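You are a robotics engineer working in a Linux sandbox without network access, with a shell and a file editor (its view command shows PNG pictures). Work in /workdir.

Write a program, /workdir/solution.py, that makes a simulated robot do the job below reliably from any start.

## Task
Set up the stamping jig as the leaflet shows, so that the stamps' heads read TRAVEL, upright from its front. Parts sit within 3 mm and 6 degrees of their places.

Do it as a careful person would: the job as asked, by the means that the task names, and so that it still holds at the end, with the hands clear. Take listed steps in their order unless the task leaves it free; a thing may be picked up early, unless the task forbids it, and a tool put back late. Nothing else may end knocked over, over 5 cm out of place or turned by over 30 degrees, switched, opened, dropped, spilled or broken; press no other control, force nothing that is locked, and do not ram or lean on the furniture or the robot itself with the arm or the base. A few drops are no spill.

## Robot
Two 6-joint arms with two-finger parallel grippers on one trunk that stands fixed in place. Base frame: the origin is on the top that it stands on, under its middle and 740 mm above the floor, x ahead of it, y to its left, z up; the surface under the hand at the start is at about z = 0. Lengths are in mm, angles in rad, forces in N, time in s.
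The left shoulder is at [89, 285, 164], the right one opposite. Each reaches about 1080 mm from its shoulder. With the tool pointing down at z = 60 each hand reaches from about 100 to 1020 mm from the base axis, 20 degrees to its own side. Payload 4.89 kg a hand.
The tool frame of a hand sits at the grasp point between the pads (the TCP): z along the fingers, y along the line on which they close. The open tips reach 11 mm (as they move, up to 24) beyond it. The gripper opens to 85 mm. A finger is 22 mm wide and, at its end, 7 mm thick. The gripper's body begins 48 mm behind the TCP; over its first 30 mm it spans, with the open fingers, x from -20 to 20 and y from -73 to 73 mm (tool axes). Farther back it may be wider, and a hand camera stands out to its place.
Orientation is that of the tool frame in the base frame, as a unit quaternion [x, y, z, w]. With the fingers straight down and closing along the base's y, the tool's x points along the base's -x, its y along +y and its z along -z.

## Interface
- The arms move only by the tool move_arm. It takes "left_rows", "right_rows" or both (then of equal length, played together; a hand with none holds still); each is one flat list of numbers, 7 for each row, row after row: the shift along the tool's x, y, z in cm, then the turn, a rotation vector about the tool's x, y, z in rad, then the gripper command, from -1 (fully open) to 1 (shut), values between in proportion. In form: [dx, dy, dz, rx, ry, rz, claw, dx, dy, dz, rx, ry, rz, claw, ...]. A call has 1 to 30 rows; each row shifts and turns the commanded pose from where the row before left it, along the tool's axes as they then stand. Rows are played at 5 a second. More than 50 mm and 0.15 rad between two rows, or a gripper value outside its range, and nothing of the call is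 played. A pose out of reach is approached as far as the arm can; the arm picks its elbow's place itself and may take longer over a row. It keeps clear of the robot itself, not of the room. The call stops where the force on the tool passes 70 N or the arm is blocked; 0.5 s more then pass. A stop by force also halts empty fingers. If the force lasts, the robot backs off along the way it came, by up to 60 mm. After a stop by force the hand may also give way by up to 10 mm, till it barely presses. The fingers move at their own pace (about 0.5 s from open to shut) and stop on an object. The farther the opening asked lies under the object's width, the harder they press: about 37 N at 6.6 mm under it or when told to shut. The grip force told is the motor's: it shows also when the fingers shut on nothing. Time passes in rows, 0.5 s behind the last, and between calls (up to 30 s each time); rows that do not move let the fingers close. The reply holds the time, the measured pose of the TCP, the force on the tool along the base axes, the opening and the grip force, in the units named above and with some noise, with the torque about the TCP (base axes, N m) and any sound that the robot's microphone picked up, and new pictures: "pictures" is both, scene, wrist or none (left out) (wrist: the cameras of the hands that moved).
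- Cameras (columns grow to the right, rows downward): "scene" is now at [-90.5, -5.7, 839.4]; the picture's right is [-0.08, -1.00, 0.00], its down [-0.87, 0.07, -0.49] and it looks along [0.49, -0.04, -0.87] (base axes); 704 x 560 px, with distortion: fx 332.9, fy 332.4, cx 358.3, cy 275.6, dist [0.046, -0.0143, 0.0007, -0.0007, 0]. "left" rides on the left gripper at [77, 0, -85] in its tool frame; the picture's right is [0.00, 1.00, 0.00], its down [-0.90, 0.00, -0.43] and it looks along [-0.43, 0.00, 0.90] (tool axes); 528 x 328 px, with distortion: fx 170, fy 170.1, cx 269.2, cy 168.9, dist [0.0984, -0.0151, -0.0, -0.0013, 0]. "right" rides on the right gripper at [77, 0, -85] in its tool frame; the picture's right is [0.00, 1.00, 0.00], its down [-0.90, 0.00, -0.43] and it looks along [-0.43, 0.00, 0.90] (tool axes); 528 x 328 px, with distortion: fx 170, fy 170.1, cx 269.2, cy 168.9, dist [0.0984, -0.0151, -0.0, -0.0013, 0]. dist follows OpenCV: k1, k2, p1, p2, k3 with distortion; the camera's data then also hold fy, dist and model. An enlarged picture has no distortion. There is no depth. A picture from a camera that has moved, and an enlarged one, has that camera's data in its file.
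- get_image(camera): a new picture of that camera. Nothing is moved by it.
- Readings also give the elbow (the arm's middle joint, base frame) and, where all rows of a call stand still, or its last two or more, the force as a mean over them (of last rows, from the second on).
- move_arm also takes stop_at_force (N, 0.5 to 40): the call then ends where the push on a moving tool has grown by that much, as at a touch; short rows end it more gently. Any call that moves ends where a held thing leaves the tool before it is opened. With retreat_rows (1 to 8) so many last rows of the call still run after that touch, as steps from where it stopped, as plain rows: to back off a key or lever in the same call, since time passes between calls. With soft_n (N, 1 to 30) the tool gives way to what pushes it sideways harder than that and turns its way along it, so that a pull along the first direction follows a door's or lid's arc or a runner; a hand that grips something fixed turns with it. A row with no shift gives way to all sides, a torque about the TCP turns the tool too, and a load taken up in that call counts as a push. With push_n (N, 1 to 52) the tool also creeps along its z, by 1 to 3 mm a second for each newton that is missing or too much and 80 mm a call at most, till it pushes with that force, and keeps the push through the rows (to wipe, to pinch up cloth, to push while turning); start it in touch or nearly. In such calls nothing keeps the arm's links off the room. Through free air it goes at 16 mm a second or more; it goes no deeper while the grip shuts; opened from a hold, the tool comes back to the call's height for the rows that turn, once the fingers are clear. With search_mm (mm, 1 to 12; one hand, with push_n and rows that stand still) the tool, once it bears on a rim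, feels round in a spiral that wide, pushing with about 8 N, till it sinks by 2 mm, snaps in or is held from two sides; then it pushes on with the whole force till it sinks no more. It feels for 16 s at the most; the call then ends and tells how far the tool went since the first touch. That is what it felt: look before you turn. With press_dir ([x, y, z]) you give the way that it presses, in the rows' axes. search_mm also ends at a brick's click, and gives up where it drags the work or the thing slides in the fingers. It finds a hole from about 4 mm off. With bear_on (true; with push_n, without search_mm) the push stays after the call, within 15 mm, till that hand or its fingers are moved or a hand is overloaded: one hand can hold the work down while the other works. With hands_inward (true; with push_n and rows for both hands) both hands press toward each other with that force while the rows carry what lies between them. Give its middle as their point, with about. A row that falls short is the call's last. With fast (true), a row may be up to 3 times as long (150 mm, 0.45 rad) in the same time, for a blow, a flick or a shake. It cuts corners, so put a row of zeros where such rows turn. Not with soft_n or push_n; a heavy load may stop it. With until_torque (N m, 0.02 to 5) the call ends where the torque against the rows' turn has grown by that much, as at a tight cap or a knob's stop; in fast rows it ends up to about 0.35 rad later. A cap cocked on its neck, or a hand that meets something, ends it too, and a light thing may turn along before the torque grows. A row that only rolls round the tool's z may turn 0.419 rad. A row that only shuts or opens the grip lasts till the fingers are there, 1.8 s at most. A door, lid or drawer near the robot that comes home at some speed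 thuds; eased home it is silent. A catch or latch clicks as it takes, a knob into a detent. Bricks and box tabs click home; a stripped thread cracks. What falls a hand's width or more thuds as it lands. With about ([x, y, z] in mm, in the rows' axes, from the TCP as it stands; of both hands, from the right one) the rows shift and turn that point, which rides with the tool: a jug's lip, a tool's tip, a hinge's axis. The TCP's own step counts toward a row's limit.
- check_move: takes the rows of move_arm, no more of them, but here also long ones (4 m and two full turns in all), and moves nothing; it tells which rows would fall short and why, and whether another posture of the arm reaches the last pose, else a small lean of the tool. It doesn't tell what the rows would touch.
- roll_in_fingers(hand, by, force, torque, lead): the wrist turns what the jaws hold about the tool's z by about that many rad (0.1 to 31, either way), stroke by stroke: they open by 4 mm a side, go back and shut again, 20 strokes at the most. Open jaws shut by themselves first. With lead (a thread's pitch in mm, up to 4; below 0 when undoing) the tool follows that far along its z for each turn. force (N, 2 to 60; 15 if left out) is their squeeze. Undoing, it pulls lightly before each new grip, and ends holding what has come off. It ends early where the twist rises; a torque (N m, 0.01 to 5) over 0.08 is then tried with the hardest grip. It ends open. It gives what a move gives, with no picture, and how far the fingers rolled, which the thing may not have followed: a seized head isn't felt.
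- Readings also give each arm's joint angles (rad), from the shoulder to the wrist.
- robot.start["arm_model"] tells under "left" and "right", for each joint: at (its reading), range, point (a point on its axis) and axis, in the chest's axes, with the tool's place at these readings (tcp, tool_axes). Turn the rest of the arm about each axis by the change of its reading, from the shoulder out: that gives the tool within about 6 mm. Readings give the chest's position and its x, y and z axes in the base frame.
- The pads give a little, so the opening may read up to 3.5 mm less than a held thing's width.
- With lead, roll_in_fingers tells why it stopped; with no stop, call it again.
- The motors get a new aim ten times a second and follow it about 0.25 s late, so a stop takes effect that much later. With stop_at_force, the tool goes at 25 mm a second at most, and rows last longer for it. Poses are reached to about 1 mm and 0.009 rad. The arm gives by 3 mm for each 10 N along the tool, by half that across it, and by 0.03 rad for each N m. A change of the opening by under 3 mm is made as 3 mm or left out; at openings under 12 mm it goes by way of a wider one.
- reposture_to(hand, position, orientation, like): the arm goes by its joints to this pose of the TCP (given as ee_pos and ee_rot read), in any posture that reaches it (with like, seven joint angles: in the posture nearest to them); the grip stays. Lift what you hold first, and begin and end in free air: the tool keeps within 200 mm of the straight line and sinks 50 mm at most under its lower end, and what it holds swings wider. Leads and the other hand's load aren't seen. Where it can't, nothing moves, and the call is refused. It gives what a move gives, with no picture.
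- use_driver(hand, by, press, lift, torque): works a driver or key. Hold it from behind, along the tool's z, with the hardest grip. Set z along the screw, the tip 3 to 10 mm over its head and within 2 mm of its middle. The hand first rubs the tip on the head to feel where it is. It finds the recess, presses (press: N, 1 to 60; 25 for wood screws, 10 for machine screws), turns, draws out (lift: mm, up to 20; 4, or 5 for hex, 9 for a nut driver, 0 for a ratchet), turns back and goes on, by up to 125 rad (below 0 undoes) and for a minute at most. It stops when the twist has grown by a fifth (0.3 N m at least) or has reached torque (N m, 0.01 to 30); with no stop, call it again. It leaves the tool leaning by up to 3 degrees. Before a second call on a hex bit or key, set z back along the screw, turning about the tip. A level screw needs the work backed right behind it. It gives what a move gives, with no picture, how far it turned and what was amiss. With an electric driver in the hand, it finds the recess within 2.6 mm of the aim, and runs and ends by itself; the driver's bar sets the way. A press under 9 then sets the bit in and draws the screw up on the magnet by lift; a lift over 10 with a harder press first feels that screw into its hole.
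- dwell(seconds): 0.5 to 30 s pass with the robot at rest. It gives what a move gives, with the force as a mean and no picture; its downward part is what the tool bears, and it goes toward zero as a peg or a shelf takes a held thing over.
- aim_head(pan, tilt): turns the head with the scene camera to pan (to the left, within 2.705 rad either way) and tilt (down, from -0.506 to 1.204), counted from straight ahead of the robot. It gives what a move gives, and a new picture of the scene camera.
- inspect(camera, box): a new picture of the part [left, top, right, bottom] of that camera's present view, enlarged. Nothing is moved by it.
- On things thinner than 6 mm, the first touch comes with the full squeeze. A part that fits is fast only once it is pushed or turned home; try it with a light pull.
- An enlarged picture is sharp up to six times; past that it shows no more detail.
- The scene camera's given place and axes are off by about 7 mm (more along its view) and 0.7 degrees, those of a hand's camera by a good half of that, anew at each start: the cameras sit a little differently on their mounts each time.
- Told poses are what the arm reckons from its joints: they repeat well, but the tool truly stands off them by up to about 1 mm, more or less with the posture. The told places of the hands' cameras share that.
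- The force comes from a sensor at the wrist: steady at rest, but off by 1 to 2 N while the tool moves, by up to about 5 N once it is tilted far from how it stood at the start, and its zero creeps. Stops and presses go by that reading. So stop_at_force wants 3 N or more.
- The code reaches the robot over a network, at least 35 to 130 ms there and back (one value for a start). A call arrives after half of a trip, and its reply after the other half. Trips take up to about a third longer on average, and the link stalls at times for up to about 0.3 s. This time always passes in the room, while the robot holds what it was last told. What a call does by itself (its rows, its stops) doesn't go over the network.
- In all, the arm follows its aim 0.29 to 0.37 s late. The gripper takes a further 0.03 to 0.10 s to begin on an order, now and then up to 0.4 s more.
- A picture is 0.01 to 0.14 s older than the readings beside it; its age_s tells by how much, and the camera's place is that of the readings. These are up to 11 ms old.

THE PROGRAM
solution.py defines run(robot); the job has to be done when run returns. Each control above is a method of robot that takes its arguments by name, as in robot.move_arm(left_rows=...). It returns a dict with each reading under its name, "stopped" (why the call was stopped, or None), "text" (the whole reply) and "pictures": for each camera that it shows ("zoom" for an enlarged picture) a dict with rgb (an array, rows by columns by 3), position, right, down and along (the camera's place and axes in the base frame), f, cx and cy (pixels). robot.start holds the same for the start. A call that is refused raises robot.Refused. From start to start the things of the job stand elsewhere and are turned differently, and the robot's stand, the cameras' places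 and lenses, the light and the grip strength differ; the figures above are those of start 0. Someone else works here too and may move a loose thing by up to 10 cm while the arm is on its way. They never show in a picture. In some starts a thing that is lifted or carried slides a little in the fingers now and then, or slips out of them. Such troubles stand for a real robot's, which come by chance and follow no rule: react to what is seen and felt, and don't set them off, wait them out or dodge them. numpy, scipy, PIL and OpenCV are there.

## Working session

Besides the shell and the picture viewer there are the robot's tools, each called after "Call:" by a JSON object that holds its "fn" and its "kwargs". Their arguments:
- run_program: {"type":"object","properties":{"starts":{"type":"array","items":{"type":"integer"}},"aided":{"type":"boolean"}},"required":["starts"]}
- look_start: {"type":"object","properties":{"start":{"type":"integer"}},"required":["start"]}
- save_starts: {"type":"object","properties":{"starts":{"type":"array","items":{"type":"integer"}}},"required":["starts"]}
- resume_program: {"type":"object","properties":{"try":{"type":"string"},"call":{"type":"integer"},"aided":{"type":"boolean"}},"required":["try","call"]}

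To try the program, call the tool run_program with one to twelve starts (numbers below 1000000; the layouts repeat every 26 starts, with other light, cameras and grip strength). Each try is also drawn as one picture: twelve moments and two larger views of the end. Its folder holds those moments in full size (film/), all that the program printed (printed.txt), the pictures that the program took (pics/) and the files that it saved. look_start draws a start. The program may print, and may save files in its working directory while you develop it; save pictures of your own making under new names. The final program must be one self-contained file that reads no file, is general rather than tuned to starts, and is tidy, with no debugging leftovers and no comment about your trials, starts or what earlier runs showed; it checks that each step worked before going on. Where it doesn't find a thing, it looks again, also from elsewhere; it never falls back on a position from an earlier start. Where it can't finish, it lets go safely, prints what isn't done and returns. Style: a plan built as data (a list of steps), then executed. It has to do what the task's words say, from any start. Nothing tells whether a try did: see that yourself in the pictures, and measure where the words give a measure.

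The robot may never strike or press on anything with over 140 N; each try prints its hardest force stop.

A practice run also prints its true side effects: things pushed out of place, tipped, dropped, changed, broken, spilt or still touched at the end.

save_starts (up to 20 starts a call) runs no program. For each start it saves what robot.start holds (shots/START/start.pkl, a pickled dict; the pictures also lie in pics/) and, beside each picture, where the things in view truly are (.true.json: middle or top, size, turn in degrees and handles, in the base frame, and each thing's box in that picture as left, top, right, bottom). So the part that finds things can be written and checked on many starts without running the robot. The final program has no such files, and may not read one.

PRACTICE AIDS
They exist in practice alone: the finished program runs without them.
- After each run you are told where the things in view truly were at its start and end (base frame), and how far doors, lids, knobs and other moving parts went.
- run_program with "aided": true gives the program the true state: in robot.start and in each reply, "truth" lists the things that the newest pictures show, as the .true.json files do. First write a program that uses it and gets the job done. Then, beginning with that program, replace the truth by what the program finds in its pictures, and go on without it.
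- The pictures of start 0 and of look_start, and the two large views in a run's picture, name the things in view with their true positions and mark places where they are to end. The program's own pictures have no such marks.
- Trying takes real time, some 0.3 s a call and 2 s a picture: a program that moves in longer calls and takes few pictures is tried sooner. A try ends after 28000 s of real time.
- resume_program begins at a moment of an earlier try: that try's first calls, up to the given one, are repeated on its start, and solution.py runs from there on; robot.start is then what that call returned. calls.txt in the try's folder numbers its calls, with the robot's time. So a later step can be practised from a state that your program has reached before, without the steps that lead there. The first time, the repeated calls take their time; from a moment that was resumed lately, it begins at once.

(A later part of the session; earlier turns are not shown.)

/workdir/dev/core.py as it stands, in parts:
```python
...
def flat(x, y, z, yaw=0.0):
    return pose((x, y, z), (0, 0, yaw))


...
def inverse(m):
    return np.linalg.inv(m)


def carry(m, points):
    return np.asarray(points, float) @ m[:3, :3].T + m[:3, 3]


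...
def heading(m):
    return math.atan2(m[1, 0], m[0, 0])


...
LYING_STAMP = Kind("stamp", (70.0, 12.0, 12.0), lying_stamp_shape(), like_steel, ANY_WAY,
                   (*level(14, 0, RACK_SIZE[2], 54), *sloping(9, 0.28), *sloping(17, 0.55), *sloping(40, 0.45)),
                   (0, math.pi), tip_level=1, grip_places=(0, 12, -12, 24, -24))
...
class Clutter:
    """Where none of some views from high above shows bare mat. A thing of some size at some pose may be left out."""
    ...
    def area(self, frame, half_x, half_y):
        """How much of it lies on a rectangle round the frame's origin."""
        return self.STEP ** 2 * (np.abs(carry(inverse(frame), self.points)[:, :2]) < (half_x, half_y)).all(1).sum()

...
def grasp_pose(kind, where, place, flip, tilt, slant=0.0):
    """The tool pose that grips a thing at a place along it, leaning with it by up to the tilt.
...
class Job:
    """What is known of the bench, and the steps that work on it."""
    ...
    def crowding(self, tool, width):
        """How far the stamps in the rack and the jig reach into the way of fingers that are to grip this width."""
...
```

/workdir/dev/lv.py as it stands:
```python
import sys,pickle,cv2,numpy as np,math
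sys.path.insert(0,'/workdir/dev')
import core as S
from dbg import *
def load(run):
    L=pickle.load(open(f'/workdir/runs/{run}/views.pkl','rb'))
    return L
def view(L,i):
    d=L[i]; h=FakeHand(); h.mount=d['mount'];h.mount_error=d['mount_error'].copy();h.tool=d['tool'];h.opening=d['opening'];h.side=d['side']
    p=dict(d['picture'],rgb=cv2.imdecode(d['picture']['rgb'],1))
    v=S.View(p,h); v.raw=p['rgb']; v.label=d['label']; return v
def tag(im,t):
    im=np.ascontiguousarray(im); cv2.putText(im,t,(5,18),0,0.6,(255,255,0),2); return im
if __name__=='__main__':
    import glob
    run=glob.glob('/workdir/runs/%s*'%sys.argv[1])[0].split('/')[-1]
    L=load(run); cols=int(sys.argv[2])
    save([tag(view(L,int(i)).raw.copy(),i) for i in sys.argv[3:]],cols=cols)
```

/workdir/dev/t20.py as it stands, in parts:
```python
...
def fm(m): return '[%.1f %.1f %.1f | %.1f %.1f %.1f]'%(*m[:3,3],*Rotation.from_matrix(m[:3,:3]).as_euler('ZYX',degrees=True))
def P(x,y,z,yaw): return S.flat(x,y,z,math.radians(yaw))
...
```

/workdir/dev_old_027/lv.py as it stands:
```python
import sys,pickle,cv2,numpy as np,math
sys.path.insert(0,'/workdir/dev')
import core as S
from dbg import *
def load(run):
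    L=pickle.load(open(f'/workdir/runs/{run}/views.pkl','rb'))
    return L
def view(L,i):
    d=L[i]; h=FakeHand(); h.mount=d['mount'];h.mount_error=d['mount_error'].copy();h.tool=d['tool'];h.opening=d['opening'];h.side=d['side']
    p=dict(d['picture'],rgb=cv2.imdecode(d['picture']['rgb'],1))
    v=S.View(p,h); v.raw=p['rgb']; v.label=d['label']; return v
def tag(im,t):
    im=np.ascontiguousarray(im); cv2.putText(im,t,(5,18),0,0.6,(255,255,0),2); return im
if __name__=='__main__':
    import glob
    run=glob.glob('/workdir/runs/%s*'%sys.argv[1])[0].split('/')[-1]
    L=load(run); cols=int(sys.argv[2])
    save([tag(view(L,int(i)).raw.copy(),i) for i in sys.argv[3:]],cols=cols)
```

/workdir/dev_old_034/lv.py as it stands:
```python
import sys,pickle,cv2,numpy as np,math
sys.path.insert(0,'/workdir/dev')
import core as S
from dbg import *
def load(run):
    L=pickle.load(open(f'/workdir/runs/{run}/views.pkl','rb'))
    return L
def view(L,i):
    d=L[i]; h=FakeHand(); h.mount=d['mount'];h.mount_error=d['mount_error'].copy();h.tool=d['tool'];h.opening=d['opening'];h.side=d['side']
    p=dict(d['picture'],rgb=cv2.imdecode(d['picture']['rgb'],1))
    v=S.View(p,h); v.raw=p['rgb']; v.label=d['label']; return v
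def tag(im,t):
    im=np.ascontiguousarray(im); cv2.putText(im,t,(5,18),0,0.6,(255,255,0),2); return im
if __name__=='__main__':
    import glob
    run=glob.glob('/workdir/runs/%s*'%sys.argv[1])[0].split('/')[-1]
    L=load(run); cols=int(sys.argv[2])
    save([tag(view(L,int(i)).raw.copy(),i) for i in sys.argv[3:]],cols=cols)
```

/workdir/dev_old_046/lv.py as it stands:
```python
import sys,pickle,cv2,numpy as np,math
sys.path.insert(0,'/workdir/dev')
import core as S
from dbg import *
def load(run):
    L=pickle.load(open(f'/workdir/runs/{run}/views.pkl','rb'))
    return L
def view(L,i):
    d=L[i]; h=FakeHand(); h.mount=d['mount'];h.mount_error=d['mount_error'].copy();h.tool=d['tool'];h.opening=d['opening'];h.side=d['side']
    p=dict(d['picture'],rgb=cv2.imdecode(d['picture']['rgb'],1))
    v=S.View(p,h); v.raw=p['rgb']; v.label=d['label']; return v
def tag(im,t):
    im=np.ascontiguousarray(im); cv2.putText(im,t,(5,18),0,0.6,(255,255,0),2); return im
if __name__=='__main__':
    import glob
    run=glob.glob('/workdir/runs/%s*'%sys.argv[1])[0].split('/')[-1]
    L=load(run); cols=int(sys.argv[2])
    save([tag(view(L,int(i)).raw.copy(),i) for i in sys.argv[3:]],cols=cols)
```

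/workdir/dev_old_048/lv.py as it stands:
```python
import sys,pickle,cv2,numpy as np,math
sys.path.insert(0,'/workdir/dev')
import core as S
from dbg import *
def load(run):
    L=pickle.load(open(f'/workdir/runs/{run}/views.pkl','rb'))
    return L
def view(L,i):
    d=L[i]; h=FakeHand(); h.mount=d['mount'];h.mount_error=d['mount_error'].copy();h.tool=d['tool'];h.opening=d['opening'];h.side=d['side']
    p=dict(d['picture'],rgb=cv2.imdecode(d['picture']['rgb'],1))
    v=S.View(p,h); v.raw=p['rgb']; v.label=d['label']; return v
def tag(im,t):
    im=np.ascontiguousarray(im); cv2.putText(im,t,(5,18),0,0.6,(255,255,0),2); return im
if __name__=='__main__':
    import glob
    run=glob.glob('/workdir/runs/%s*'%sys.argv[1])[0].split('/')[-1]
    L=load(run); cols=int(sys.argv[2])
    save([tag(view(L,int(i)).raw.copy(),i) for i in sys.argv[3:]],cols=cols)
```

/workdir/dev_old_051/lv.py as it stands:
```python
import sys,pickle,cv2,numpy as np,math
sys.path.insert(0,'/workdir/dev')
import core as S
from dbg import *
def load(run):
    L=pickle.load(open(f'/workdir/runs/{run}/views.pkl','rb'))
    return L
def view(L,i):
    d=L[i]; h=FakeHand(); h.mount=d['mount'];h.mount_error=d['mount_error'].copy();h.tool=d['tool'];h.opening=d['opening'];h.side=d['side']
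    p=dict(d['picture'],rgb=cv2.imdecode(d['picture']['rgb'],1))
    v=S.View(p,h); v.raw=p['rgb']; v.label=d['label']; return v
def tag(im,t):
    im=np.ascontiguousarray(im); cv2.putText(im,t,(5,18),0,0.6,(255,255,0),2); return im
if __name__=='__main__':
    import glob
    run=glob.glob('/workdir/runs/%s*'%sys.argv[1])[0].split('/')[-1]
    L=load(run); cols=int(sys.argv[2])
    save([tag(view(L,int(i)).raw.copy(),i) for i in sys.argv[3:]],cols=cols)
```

```bash
cd /workdir; python3 dev/lv.py 052_start75 3 63 80 82 86 94 98; sed -n 300,312p runs/052_start75/trace.txt | cut -c1-200; sed -n 270,299p runs/052_start75/trace.txt | grep -v refine| cut -c1-200
```

```text
 395.0   > stand_up (stamp A, stamp12.0[128.6 156.1 11.4 | -91.4 -0.6 1.0](v94, v98))
 405.1     > choose_grasp (stamp A, stamp12.0[128.6 156.1 11.4 | -91.4 -0.6 1.0](v94, v98), <<run_path>.Clutter object at 0x7f17838b1f90>)
 405.1     choose_grasp  ->  
 405.1     > pick (stamp A, stamp12.0[128.6 156.1 11.4 | -91.4 -0.6 1.0](v94, v98), )
 411.6       set_opening (23.22) -> None 23.1
 417.9       > look_again (stamp12.0[128.6 156.1 11.4 | -91.4 -0.6 1.0](v94, v98))
 417.9         refine ((v94, v98, v101)) -> Fit[129.0 156.4 11.9 | -90.5 0.6 1.1] s=0.77 n=383 
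 417.9         refine ((v101)) -> Fit[129.0 156.4 11.9 | -90.3 0.6 1.1] s=0.91 n=112 
 417.9       look_again  -> stamp12.0[129.0 156.4 11.9 | -90.5 0.6 1.1](v94, v98, v101) 
 422.2       line_up () -> None [-0.1  0.5  0.7 -1.9 -2.8 -0.3]
 425.1       sink (21.70, 2.00, 6) -> False [129.0 156.3 36.5 | 89.6 -0.1 0.2] F=[-0.1 -0.4  0.5]
 426.5       set_opening (0) -> None 12.0
 428.1     > set_down (<generator object Job.stand_up.<locals>.<genexpr> at 0x7f178388fa40>)
 386.6         stamp_under ((v88), ([121.4 153.3 67.5 | 167.0 -24.1 22.8], [121.3 153.1 67.2 | -158.3 38.5 38.6], [123.9 146.0 51.3 | -163.8 32.2 37.3], [123.9 146.0 51.8 | 170.5 -17.4 19.5], [125.7 1
 386.6         stamp_under ((v89), ([121.4 153.3 67.5 | 167.0 -24.1 22.8], [121.3 153.1 67.2 | -158.3 38.5 38.6], [123.9 146.0 51.3 | -163.8 32.2 37.3], [123.9 146.0 51.8 | 170.5 -17.4 19.5], [125.7 1
 386.6         stamp_under ((v90)) -> Fit[0.0 0.0 0.0 | 0.0 0.0 0.0] s=0.00 n=0 
 386.6         stamp_under () -> Fit[0.0 0.0 0.0 | 0.0 0.0 0.0] s=0.00 n=0 
 386.6         stamp_under ((v91), ([122.0 151.4 63.5 | 168.5 -22.6 20.3], [122.0 151.3 63.2 | -159.8 37.1 38.7], [123.9 146.1 51.7 | 169.9 -18.3 21.0], [123.7 146.2 51.9 | -163.5 33.9 35.5], [126.7 1
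 386.6         stamp_under ((v92), ([122.0 151.4 63.5 | 168.5 -22.6 20.3], [122.0 151.3 63.2 | -159.8 37.1 38.7], [123.9 146.1 51.7 | 169.9 -18.3 21.0], [123.7 146.2 51.9 | -163.5 33.9 35.5], [126.7 1
 386.6       sight (v93, stamp, 190) -> ([127.9 161.4 14.0 | 90.0 0.0 0.0], [193.9 252.9 14.0 | 90.0 0.0 0.0], [272.4 177.5 14.0 | 165.0 0.0 0.0], [237.6 186.9 14.0 | 165.0 0.0 0.0], [127.5 195.9 14.0
 386.6       settle_on ((v94), stamp) -> Fit[128.2 155.0 9.0 | -91.7 -2.4 -3.2] s=0.90 n=143 
 386.6       sight (v95, stamp rack, 190) -> ([241.6 231.9 0.0 | 111.0 0.0 0.0]) 
 386.6       read_stamps (v96, 90, 70) -> {F:[226.2 193.5 4.0 | -87.2 0.0 0.0]} 
 386.6       > look_from_aside (stamp12.0[128.2 155.0 9.0 | -91.7 -2.4 -3.2](v94))
 395.0         settle_on ((v94, v97), stamp) -> Fit[128.5 156.0 11.3 | -91.4 -0.7 0.3] s=0.78 n=270 
 395.0         > look_again (stamp12.0[128.5 156.0 11.3 | -91.4 -0.7 0.3](v94))
 395.0         look_again  -> stamp12.0[128.6 156.1 11.4 | -91.4 -0.6 1.0](v94, v98) 
 395.0       look_from_aside  -> stamp12.0[128.6 156.1 11.4 | -91.4 -0.6 1.0](v94, v98) 
 395.0     find_stray  -> stamp12.0[128.6 156.1 11.4 | -91.4 -0.6 1.0](v94, v98) 
 395.0   find  -> stamp12.0[128.6 156.1 11.4 | -91.4 -0.6 1.0](v94, v98) 
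```

View /tmp/a.png

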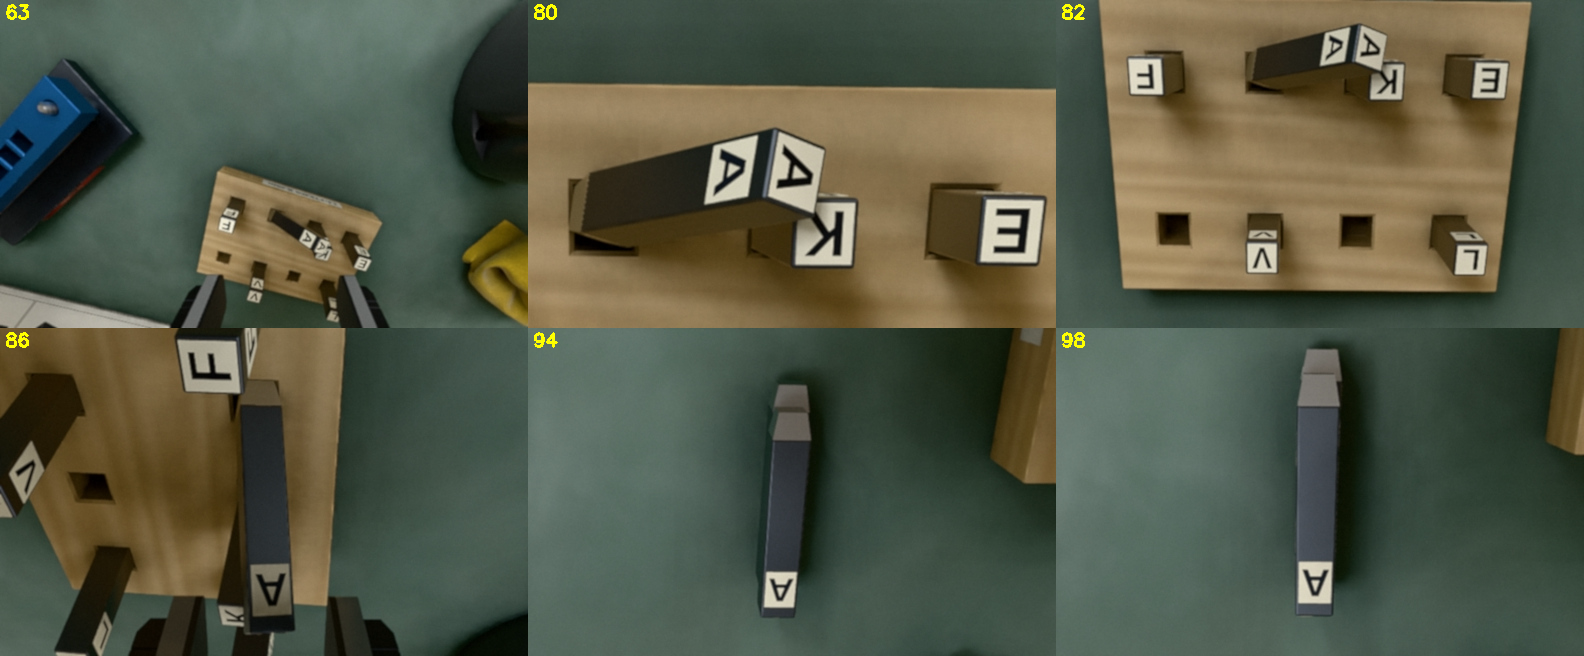

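```bash
cd /workdir/dev; cat t20.py | head -20; cat > t70.py <<'E'
from t20 import *
import numpy as np
where=P(227.1,253.0,45.2,101.9,-54.8,-25.0)
class J: pass
j=J(); j.jig=P(255,8,0,143,0,0)
for K in ((231.2,274.2),(230,269)):
  j.last_seen={'stamp K':S.flat(*K,4),'stamp F':S.flat(229.8,194.5,4),'stamp V':S.flat(290,232,4),'stamp L':S.flat(290,308,4),'stamp E':S.flat(230,308,4)}
  for place in (0,12,-12,24,-24):
    for tilt in (0.36,0.18,0):
        t=S.grasp_pose(S.LYING_STAMP,where,place,0,tilt)
        print(place,tilt,fm(t@S.DOWN),round(S.Job.crowding(j,t,12),1),S.carry(S.inverse(t),[(*K,74),(230,194,74)]).round(0).tolist())
E
python3 t70.py; sed -n 608,612p ../runs/052_start75/trace.txt | cut -c1-150;  grep -n "> stand_up\|! " ../runs/052_start75/trace.txt | tail -8 | cut -c1-150
```

```text
import sys,time; sys.path.insert(0,'/workdir/dev')
from lv import *
from scipy.spatial.transform import Rotation
def fm(m): return '[%.1f %.1f %.1f | %.1f %.1f %.1f]'%(*m[:3,3],*Rotation.from_matrix(m[:3,:3]).as_euler('ZYX',degrees=True))
def P(x,y,z,yaw): return S.flat(x,y,z,math.radians(yaw))
if __name__=='__main__':
  for run,ids,g in [('014_start12',(37,38),P(331.4,-265.1,10,75)),('014_start12',(44,45),P(335.7,-267.9,10,75)),('014_start12',(48,49),P(334.1,-263.5,10,75)),
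    ('014_start5',(69,70),P(333.3,-289.7,10,117)),('014_start5',(74,75),P(362,-250,10,105)),('014_start5',(77,78),P(366.1,-263.1,10,105)),('014_start5',(88,89),P(369.3,-264.1,10,105)),('014_start5',(96,97),P(369.1,-260.1,10,105)),
    ('014_start5',(79,80),P(339.4,-173.5,10,108)),('016_start6',(26,27),P(303,-397,10,86)),('016_start6',(28,29),P(295,-397,10,86))]:
    L=load(run); V=[view(L,i) for i in ids]; out=''
    for k in (S.GUIDE,S.TIPPED_GUIDE):
        t=time.time(); f=S.settle_on(V,k,g); out+='  %s %.2f n%d %.1fs'%(fm(f.pose),f.score,f.count,time.time()-t)
    print(run[4:],ids,out)
  L=load('014_start24');V=[view(L,85),view(L,86)]
  f=S.settle_on(V,S.jig_kind(S.parts_in_order()),P(238.3,124.7,0,63));print(fm(f.pose),f.score)
 701.5   > stand_up (stamp A, stamp12.0[130.1 159.5 13.8 | -90.8 -0.1 6.7](v177, v189))
 711.2     > choose_grasp (stamp A, stamp12.0[130.1 159.5 13.8 | -90.8 -0.1 6.7](v177, v189), <<run_path>.Clutter object at 0x7f17832fd480>)
 711.2     choose_grasp  ->  
 711.2     > pick (stamp A, stamp12.0[130.1 159.5 13.8 | -90.8 -0.1 6.7](v177, v189), )
 717.6       set_opening (23.00) -> None 23.1
1704:1798.1   > stand_up (stamp A, stamp12.0[129.2 158.1 13.4 | -91.3 0.2 2.2](v528, v540))
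1762:1853.7   > stand_up (stamp A, stamp12.0[131.3 159.1 13.4 | -90.5 0.1 7.3](v551, v555))
1830:1920.9   > stand_up (stamp A, stamp12.0[131.9 161.8 8.2 | -88.9 4.5 5.9](v566, v578))
1898:1988.7   > stand_up (stamp A, stamp12.0[130.8 161.0 9.4 | -90.7 2.0 1.1](v589, v601))
1960:2051.5   > stand_up (stamp A, stamp12.0[130.6 159.9 12.7 | -91.3 0.5 1.2](v612, v624))
1972:2084.5     ! pick the stamp A slipped out of the fingers
1973:2084.5   ! stand_up the stamp A slipped out of the fingers
2002:2100.7   > stand_up (stamp A, stamp12.0[87.2 162.5 -0.0 | -73.7 -0.0 0.0](v633, v637))Traceback (most recent call last):
  File "/workdir/dev/t70.py", line 3, in <module>
    where=P(227.1,253.0,45.2,101.9,-54.8,-25.0)
TypeError: P() takes 4 positional arguments but 6 were given
```

```bash
cd /workdir; grep -n "> install\|! \|SOUND\|> stand_up\|> pick\|STOPPED.*met\|> drag" runs/052_start66/trace.txt | cut -c1-150 | sed -n 1,60p; grep -n "! " -B12 runs/052_start64/trace.txt | cut -c1-170
```

```text
27:  48.1 > install (brass tag)
43:  62.7   > pick (brass tag, brass tag20.0[283.5 -218.8 18.4 | 87.3 0.1 -1.7](v20, v21), )
82: 124.3 > install (stamp guide)
98: 137.4   > pick (stamp guide, stamp guide28.0[383.2 -299.7 10.0 | 117.6 0.4 -0.4](v35, v36), )
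124: 180.5 > install (stamp T)
131: 185.6   > pick (stamp T, stamp12.0[340.0 191.8 4.0 | -90.0 -0.0 -0.0](), )
154: 225.8 > install (stamp R)
159: 225.8   > pick (stamp R, stamp12.0[339.9 267.9 4.0 | -179.8 -0.0 -0.0](), )
166: 242.4   ! pick the part slipped out of the fingers
187: 249.5   > pick (stamp R, stamp12.0[339.6 268.2 4.0 | 180.0 -0.0 -0.0](), )
215: 291.6 > install (stamp A)
220: 291.6   > pick (stamp A, stamp12.0[279.6 229.6 4.0 | 0.2 0.0 0.0](), )
227: 308.2   ! pick the part slipped out of the fingers
248: 315.1   > pick (stamp A, stamp12.0[279.7 229.9 4.0 | 0.1 0.0 -0.0](), )
271: 359.2 > install (stamp V)
276: 359.2   > pick (stamp V, stamp12.0[339.5 230.3 4.0 | -89.9 -0.0 0.0](), )
284: 378.3   ! put the part slipped out of the fingers
387: 434.4   > stand_up (stamp V, stamp12.0[283.3 -31.9 -0.0 | -91.5 0.0 0.0](v115, v124))
390: 443.0     > pick (stamp V, stamp12.0[283.3 -31.9 -0.0 | -91.5 0.0 0.0](v115, v124), )
393: 454.1     ! pick the right hand met something on its way
394: 454.1   ! stand_up the right hand met something on its way
480: 501.9   > stand_up (stamp V, stamp12.0[328.9 157.6 0.0 | 57.3 -0.0 0.0](v165, v169))
483: 508.9     > pick (stamp V, stamp12.0[328.9 157.6 0.0 | 57.3 -0.0 0.0](v165, v169), )
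486: 519.1     ! pick the right hand met something on its way
487: 519.1   ! stand_up the right hand met something on its way
534: 549.9     > drag_clear (stamp V, stamp12.0[327.9 157.0 18.8 | -122.7 30.1 -2.4](v177, v200))
603: 608.6   > stand_up (stamp V, stamp12.0[370.2 161.2 -0.0 | -118.7 -0.0 0.0](v211, v221))
606: 618.2     > pick (stamp V, stamp12.0[370.2 161.2 -0.0 | -118.7 -0.0 0.0](v211, v221), )
663: 671.5   > stand_up (stamp V, stamp12.0[130.1 99.6 -0.0 | -89.7 -0.0 0.0](v232, v235))
664: 680.9     > pick (stamp V, stamp12.0[130.1 99.6 -0.0 | -89.7 -0.0 0.0](v232, v235), )
709: 737.4   > pick (stamp V, stamp12.0[131.2 93.8 0.0 | 0.3 0.0 -0.0](v241, v243), )
736: 780.7 > install (stamp E)
741: 780.7   > pick (stamp E, stamp12.0[278.3 307.0 4.0 | -87.6 0.0 0.0](), )
764: 828.2 > install (stamp L)
769: 828.2   > pick (stamp L, stamp12.0[339.0 304.9 4.0 | -89.7 0.0 -0.0](), )
772: 836.6   ! pick the stamp L is no longer where it was seen
781: 845.2   > pick (stamp L, stamp12.0[338.1 309.5 4.0 | -88.3 -0.0 -0.0](), )
788: 866.3   ! pick the part slipped out of the fingers
811: 873.4   > pick (stamp L, stamp12.0[338.1 309.9 4.0 | -88.5 0.0 -0.0](), )
87- 134.0         look_again  -> stamp guide28.0[329.5 -265.4 7.2 | 75.0 -0.1 32.3](v31, v32, v33, v34) 
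88- 134.0       look_from_aside  -> stamp guide28.0[329.5 -265.4 7.2 | 75.0 -0.1 32.3](v31, v32, v33, v34) 
89- 138.5       settle_on ((v35, v36), stamp guide) -> Fit[329.6 -265.7 6.7 | 75.1 -0.6 32.6] s=0.99 n=346 
90- 138.5     locate  -> stamp guide28.0[329.6 -265.7 6.7 | 75.1 -0.6 32.6](v35, v36) 
91- 138.5   find  -> stamp guide28.0[329.6 -265.7 6.7 | 75.1 -0.6 32.6](v35, v36) 
92- 138.5   > choose_grasp (stamp guide, stamp guide28.0[329.6 -265.7 6.7 | 75.1 -0.6 32.6](v35, v36), None)
93- 138.5   choose_grasp  ->  
94- 138.5   > pick (stamp guide, stamp guide28.0[329.6 -265.7 6.7 | 75.1 -0.6 32.6](v35, v36), )
95- 143.8     set_opening (42.63) -> None 42.8
96- 148.8     > look_again (stamp guide28.0[329.6 -265.7 6.7 | 75.1 -0.6 32.6](v35, v36))
97- 148.8       refine ((v35, v36, v37, v38)) -> Fit[329.9 -265.8 6.5 | 75.0 -0.3 30.1] s=0.46 n=707 
98- 148.8       refine ((v37, v38)) -> Fit[329.9 -265.7 6.5 | 74.9 -0.3 30.1] s=0.09 n=361 
99: 148.8   ! pick the stamp guide is no longer where it was seen
```

```bash
cd /workdir; sed -n 100,125p runs/052_start64/trace.txt | grep -v refine | cut -c1-150 | head -12;  sed -n 284,484p runs/052_start66/trace.txt | grep -v "refine\|stamp_under\|s=0.[2345]" | cut -c1-190 | head -70; python3 dev/lv.py 052_start66 3 115 124 165 169 177 200
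```

```text
 148.8   > back_off ()
 153.4     set_opening (56.00) -> None 55.9
 153.4   > find (stamp guide)
 153.4     > locate ((stamp guide, stamp guide), [329.6 -265.7 6.7 | 75.1 -0.6 32.6])
 156.3       settle_on ((v39, v40), stamp guide) -> Fit[344.3 -260.1 2.2 | 81.8 -0.3 -34.7] s=0.19 n=377 
 156.3       settle_on ((v39, v40), stamp guide) -> Fit[324.0 -266.5 36.9 | 78.6 18.2 -1.5] s=0.34 n=396 
 156.3       sight (v41, stamp guide, 190) -> ([378.9 -299.8 10.0 | 87.0 0.0 0.0]) 
 156.3       settle_on ((v42, v43), stamp guide) -> Fit[388.6 -280.3 -0.9 | 89.5 -0.2 -1.3] s=0.65 n=339 
 156.3       settle_on ((v42, v43), stamp guide) -> Fit[375.3 -308.2 19.4 | 89.1 0.4 -2.3] s=0.34 n=343 
 165.7       settle_on ((v44, v45), stamp guide) -> Fit[388.0 -264.3 1.0 | 89.3 0.4 -0.6] s=0.71 n=333 
 165.7       settle_on ((v44, v45), stamp guide) -> Fit[385.6 -265.6 -4.4 | 89.2 1.3 -4.2] s=0.73 n=371 
 165.7       sight (v46, stamp guide, 190) -> ([385.6 -257.8 10.0 | 90.0 0.0 0.0]) 
 378.3   ! put the part slipped out of the fingers
 378.3   > back_off ()
 381.9     set_opening (56.00) -> None 56.6
 381.9   > find (stamp V)
 381.9     > find_stray (stamp V)
 384.6       > standing_stray (stamp V, [315.3278085  166.79167308], 130)
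 384.6       sight (v77, stamp, 190) -> ([324.3 150.9 14.0 | 39.0 0.0 0.0], [497.6 91.1 14.0 | 87.0 0.0 0.0], [475.0 272.3 14.0 | 108.0 0.0 0.0], [486.1 250.6 14.0 | 135.0 0.0 0.0], [463.3 6
 384.6       sight (v88, stamp rack, 190) -> ([310.8 238.8 0.0 | 90.0 0.0 0.0]) 
 384.6       read_stamps (v89, 90, 70) -> {K:[279.3 267.4 4.0 | -90.0 -0.0 0.0], F:[279.6 191.5 4.0 | -89.6 -0.0 0.0]} 
 404.8       > standing_stray (stamp V, (290, 240), 230)
 404.8       sight (v100, stamp, 290) -> ([323.4 8.2 14.0 | 96.0 0.0 0.0], [323.3 151.2 14.0 | 39.0 0.0 0.0], [446.5 1.8 14.0 | 33.0 0.0 0.0], [443.0 -45.0 14.0 | 0.0 0.0 0.0], [467.7 278.7 
 404.8       settle_on ((v101), stamp) -> Fit[323.4 8.2 14.0 | 96.0 0.0 0.0] s=0.00 n=0 
 404.8       settle_on ((v103), stamp) -> Fit[442.0 11.6 11.6 | 40.2 30.8 3.4] s=0.18 n=131 
 404.8       settle_on ((v109), stamp) -> Fit[437.9 97.7 35.0 | 90.1 -14.6 -4.8] s=0.62 n=84 
 404.8       settle_on ((v114), stamp) -> Fit[278.6 99.1 27.2 | 90.9 -6.5 1.7] s=0.60 n=146 
 404.8       settle_on ((v115), stamp) -> Fit[281.7 -24.6 8.2 | -92.0 -14.6 -1.7] s=0.71 n=68 
 404.8       settle_on ((v119), stamp) -> Fit[325.3 96.6 18.4 | -83.5 19.6 2.1] s=0.71 n=62 
 404.8       sight (v121, stamp rack, 290) -> ([308.0 247.5 0.0 | 90.0 0.0 0.0], [278.1 485.6 0.0 | 174.0 0.0 0.0], [309.5 168.0 0.0 | 90.0 0.0 0.0]) 
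 404.8       read_stamps (v122, 90, 70) -> {K:[279.4 266.9 4.0 | -89.8 0.0 -0.0], E:[279.3 304.9 4.0 | -89.7 -0.0 0.0], L:[339.3 305.1 4.0 | -90.0 -0.0 -0.0], F:[279.7 190.8 4.0 | -89.6 0.0 
 404.8       > look_from_aside (stamp12.0[281.7 -24.6 8.2 | -92.0 -14.6 -1.7](v115))
 434.4         > look_again (stamp12.0[278.0 -12.4 21.6 | -93.9 -17.6 -1.0](v115))
 434.4         look_again  -> stamp12.0[283.3 -31.9 -0.0 | -91.5 0.0 0.0](v115, v124) 
 434.4       look_from_aside  -> stamp12.0[283.3 -31.9 -0.0 | -91.5 0.0 0.0](v115, v124) 
 434.4     find_stray  -> stamp12.0[283.3 -31.9 -0.0 | -91.5 0.0 0.0](v115, v124) 
 434.4   find  -> stamp12.0[283.3 -31.9 -0.0 | -91.5 0.0 0.0](v115, v124) 
 434.4   > stand_up (stamp V, stamp12.0[283.3 -31.9 -0.0 | -91.5 0.0 0.0](v115, v124))
 443.0     > choose_grasp (stamp V, stamp12.0[283.3 -31.9 -0.0 | -91.5 0.0 0.0](v115, v124), <<run_path>.Clutter object at 0x7f109239d940>)
 443.0     choose_grasp  ->  
 443.0     > pick (stamp V, stamp12.0[283.3 -31.9 -0.0 | -91.5 0.0 0.0](v115, v124), )
 449.3       set_opening (23.00) -> None 23.8
 454.1       STOPPED stopped in row 21 (right hand): the force on the tool changed by as much as was asked; the commanded pose now lies on the row's line, as far along as the tool got [282.7
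 454.1     ! pick the right hand met something on its way
 454.1   ! stand_up the right hand met something on its way
 454.1   > back_off ()
 458.8     set_opening (56.00) -> None 56.6
 458.8   > find (stamp V)
 458.8     > find_stray (stamp V)
 461.5       > standing_stray (stamp V, [283.29980715 -31.89270188], 130)
 461.5       sight (v131, stamp, 190) -> ([440.7 -98.2 14.0 | 174.0 0.0 0.0], [447.1 43.1 14.0 | 117.0 0.0 0.0], [417.0 -65.6 14.0 | 84.0 0.0 0.0], [464.7 -74.2 14.0 | 69.0 0.0 0.0], [468.5 
 461.5       settle_on ((v132), stamp) -> Fit[436.2 -100.4 45.1 | 165.6 35.2 -9.6] s=0.66 n=112 
 461.5       settle_on ((v145), stamp) -> Fit[275.8 -35.3 46.0 | -88.2 9.7 -0.1] s=0.62 n=146 
 461.5       settle_on ((v147), stamp) -> Fit[332.9 57.3 16.0 | -89.9 -0.0 0.0] s=0.00 n=0 
 461.5       settle_on ((v149), stamp) -> Fit[332.8 85.3 16.0 | -89.9 -0.0 0.0] s=0.00 n=0 
 461.5       settle_on ((v150), stamp) -> Fit[327.6 -34.3 17.7 | 88.2 4.8 -0.2] s=0.77 n=61 
 461.5       sight (v151, stamp rack, 190) -> ([312.5 -126.5 0.0 | 162.0 0.0 0.0]) 
 461.5       read_stamps (v152, 90, 70) -> {} 
 461.5       > look_from_aside (stamp12.0[436.2 -100.4 45.1 | 165.6 35.2 -9.6](v132))
 482.9         > look_again (stamp12.0[455.9 -97.6 4.2 | -8.1 2.2 7.6](v132))
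 489.6       > standing_stray (stamp V, (290, 0), 230)
 489.6       sight (v164, stamp, 290) -> ([328.1 159.6 14.0 | 54.0 0.0 0.0], [452.0 167.3 14.0 | 87.0 0.0 0.0], [325.4 70.3 14.0 | 81.0 0.0 0.0], [492.6 -24.3 14.0 | 84.0 0.0 0.0], [480.8 25
 489.6       settle_on ((v165), stamp) -> Fit[331.8 162.1 5.9 | 57.2 -12.4 0.0] s=0.87 n=62 
 489.6       sight (v166, stamp rack, 290) -> ([308.0 226.5 0.0 | 90.0 0.0 0.0], [315.2 -237.8 0.0 | 18.0 0.0 0.0], [326.7 -159.6 0.0 | 177.0 0.0 0.0]) 
 489.6       read_stamps (v167, 90, 70) -> {K:[278.8 266.9 4.0 | -90.3 0.0 -0.0], F:[279.1 190.8 4.0 | -90.4 -0.0 -0.0], L:[338.6 304.9 4.0 | -90.0 -0.0 -0.0], E:[278.7 304.8 4.0 | -89.6 -0.
 489.6       > look_from_aside (stamp12.0[331.8 162.1 5.9 | 57.2 -12.4 0.0](v165))
 501.9         settle_on ((v165, v168), stamp) -> Fit[328.1 156.3 1.1 | 57.3 -6.2 -0.0] s=0.89 n=116 
 501.9         > look_again (stamp12.0[328.1 156.3 1.1 | 57.3 -6.2 -0.0](v165))
 501.9         look_again  -> stamp12.0[328.9 157.6 0.0 | 57.3 -0.0 0.0](v165, v169) 
 501.9       look_from_aside  -> stamp12.0[328.9 157.6 0.0 | 57.3 -0.0 0.0](v165, v169) 
 501.9     find_stray  -> stamp12.0[328.9 157.6 0.0 | 57.3 -0.0 0.0](v165, v169) 
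 501.9   find  -> stamp12.0[328.9 157.6 0.0 | 57.3 -0.0 0.0](v165, v169) 
 501.9   > stand_up (stamp V, stamp12.0[328.9 157.6 0.0 | 57.3 -0.0 0.0](v165, v169))
 508.9     > choose_grasp (stamp V, stamp12.0[328.9 157.6 0.0 | 57.3 -0.0 0.0](v165, v169), <<run_path>.Clutter object at 0x7f109238df90>)
 508.9     choose_grasp  ->  
 508.9     > pick (stamp V, stamp12.0[328.9 157.6 0.0 | 57.3 -0.0 0.0](v165, v169), )
 514.4       set_opening (23.00) -> None 23.8
```

View /tmp/a.png

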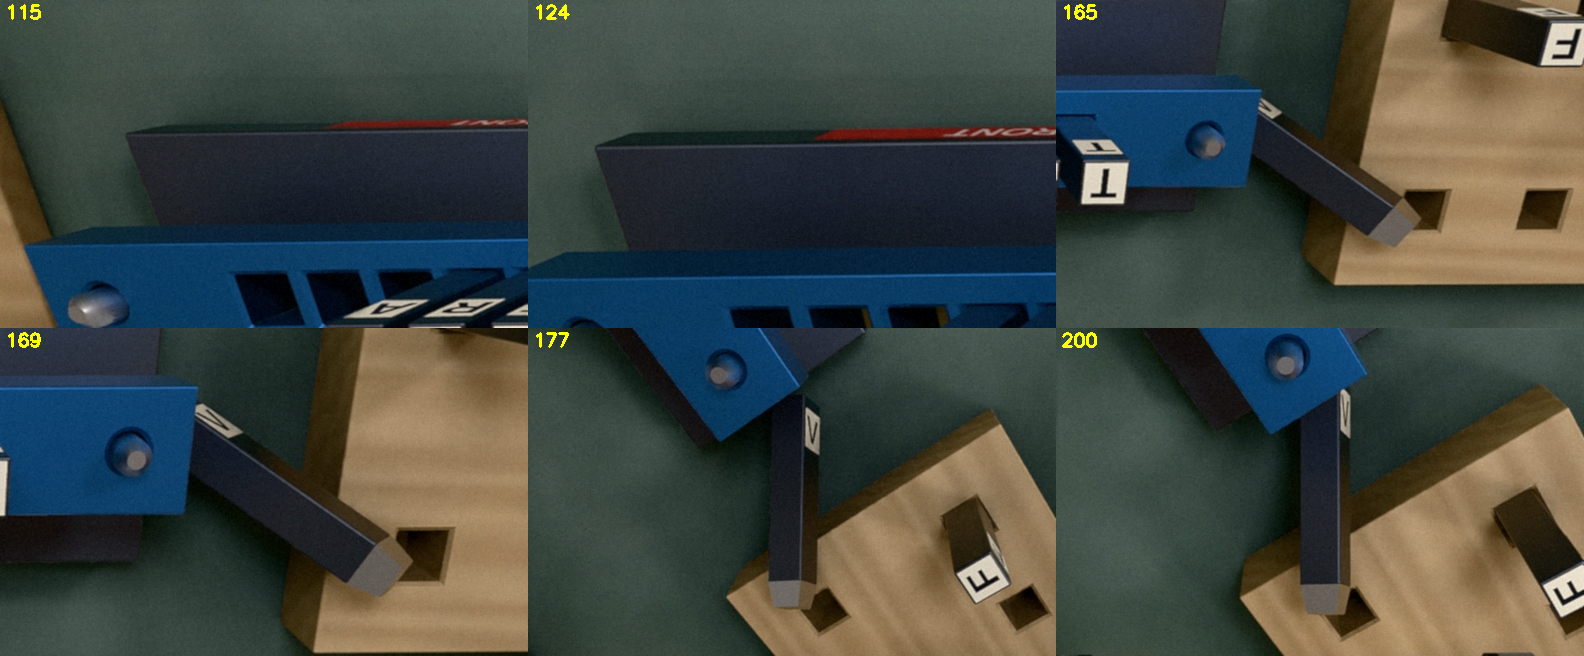

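```bash
cd /workdir/dev; cat > t70.py <<'E'
from t20 import *
import numpy as np
def Q(x,y,z,*e):
    m=np.eye(4); m[:3,:3]=Rotation.from_euler('ZYX',e,degrees=True).as_matrix(); m[:3,3]=x,y,z; return m
where=Q(227.1,253.0,45.2,101.9,-54.8,-25.0)
class J: pass
j=J(); j.jig=P(255,8,0,143)
if __name__=='__main__':
 for K in ((231.2,274.2),(230,269)):
  j.last_seen={'stamp K':S.flat(*K,4),'stamp F':S.flat(229.8,194.5,4),'stamp V':S.flat(290,232,4),'stamp L':S.flat(290,308,4),'stamp E':S.flat(230,308,4)}
  for place in (0,12,-12,24,-24):
    for tilt in (0.36,0):
        t=S.grasp_pose(S.LYING_STAMP,where,place,0,tilt)
        print(place,tilt,fm(t@S.DOWN),round(S.Job.crowding(j,t,12),1),S.carry(S.inverse(t),[(*K,74),(230,194,74)]).round(0).tolist())
E
python3 t70.py
```

```text
0 0.36 [223.4 241.5 66.0 | 89.9 -19.7 -6.1] 0.0 [[-34.0, -7.0, 4.0], [42.0, -9.0, -23.0]]
0 0 [225.4 247.7 67.2 | 88.8 0.0 0.0] 0.0 [[-27.0, -5.0, -7.0], [54.0, -6.0, -7.0]]
12 0.36 [222.0 248.3 75.8 | 89.9 -19.7 -6.1] 0.2 [[-24.0, -8.0, 11.0], [52.0, -10.0, -16.0]]
12 0 [224.0 254.5 77.0 | 88.8 0.0 0.0] 4.1 [[-20.0, -7.0, 3.0], [60.0, -7.0, 3.0]]
-12 0.36 [224.8 234.7 56.2 | 89.9 -19.7 -6.1] 0.0 [[-43.0, -7.0, -3.0], [32.0, -9.0, -30.0]]
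-12 0 [226.8 241.0 57.4 | 88.8 0.0 0.0] 0.0 [[-33.0, -4.0, -17.0], [47.0, -4.0, -17.0]]
24 0.36 [220.6 255.0 85.6 | 89.9 -19.7 -6.1] 9.8 [[-14.0, -9.0, 18.0], [61.0, -11.0, -9.0]]
24 0 [222.6 261.3 86.8 | 88.8 0.0 0.0] 10.9 [[-13.0, -8.0, 13.0], [67.0, -9.0, 13.0]]
-24 0.36 [226.3 228.0 46.4 | 89.9 -19.7 -6.1] 1.8 [[-53.0, -6.0, -10.0], [23.0, -8.0, -37.0]]
-24 0 [228.3 234.2 47.5 | 88.8 0.0 0.0] 9.7 [[-40.0, -2.0, -26.0], [40.0, -3.0, -26.0]]
0 0.36 [223.4 241.5 66.0 | 89.9 -19.7 -6.1] 0.0 [[-29.0, -6.0, 2.0], [42.0, -9.0, -23.0]]
0 0 [225.4 247.7 67.2 | 88.8 0.0 0.0] 2.6 [[-21.0, -4.0, -7.0], [54.0, -6.0, -7.0]]
12 0.36 [222.0 248.3 75.8 | 89.9 -19.7 -6.1] 5.1 [[-19.0, -7.0, 9.0], [52.0, -10.0, -16.0]]
12 0 [224.0 254.5 77.0 | 88.8 0.0 0.0] 9.4 [[-15.0, -6.0, 3.0], [60.0, -7.0, 3.0]]
-12 0.36 [224.8 234.7 56.2 | 89.9 -19.7 -6.1] 0.0 [[-38.0, -6.0, -5.0], [32.0, -9.0, -30.0]]
-12 0 [226.8 241.0 57.4 | 88.8 0.0 0.0] 0.0 [[-28.0, -3.0, -17.0], [47.0, -4.0, -17.0]]
24 0.36 [220.6 255.0 85.6 | 89.9 -19.7 -6.1] 14.7 [[-9.0, -8.0, 17.0], [61.0, -11.0, -9.0]]
24 0 [222.6 261.3 86.8 | 88.8 0.0 0.0] 16.1 [[-8.0, -7.0, 13.0], [67.0, -9.0, 13.0]]
-24 0.36 [226.3 228.0 46.4 | 89.9 -19.7 -6.1] 1.8 [[-48.0, -5.0, -12.0], [23.0, -8.0, -37.0]]
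-24 0 [228.3 234.2 47.5 | 88.8 0.0 0.0] 9.7 [[-35.0, -1.0, -26.0], [40.0, -3.0, -26.0]]
```

```bash
cd /workdir/dev; cat > t71.py <<'E'
from t70 import *
L=load('052_start75'); V=[view(L,i) for i in (84,85)]; print([v.label for v in V])
c=S.Clutter(V,S.LYING_STAMP.size,where)
for place in (0,12,-12,24,-24):
    b=where@S.flat(place,0,0)
    print(place,c.area(b,14,36)/15, c.area(S.flat(*b[:2,3],0,S.heading(b)),14,36)/15)
E
python3 t71.py
```

```text
['install/stand_up', 'install/stand_up']
0 131.2 52.266666666666666
12 68.26666666666667 43.733333333333334
-12 148.26666666666668 69.33333333333333
24 9.6 41.6
-24 145.06666666666666 85.33333333333333
```

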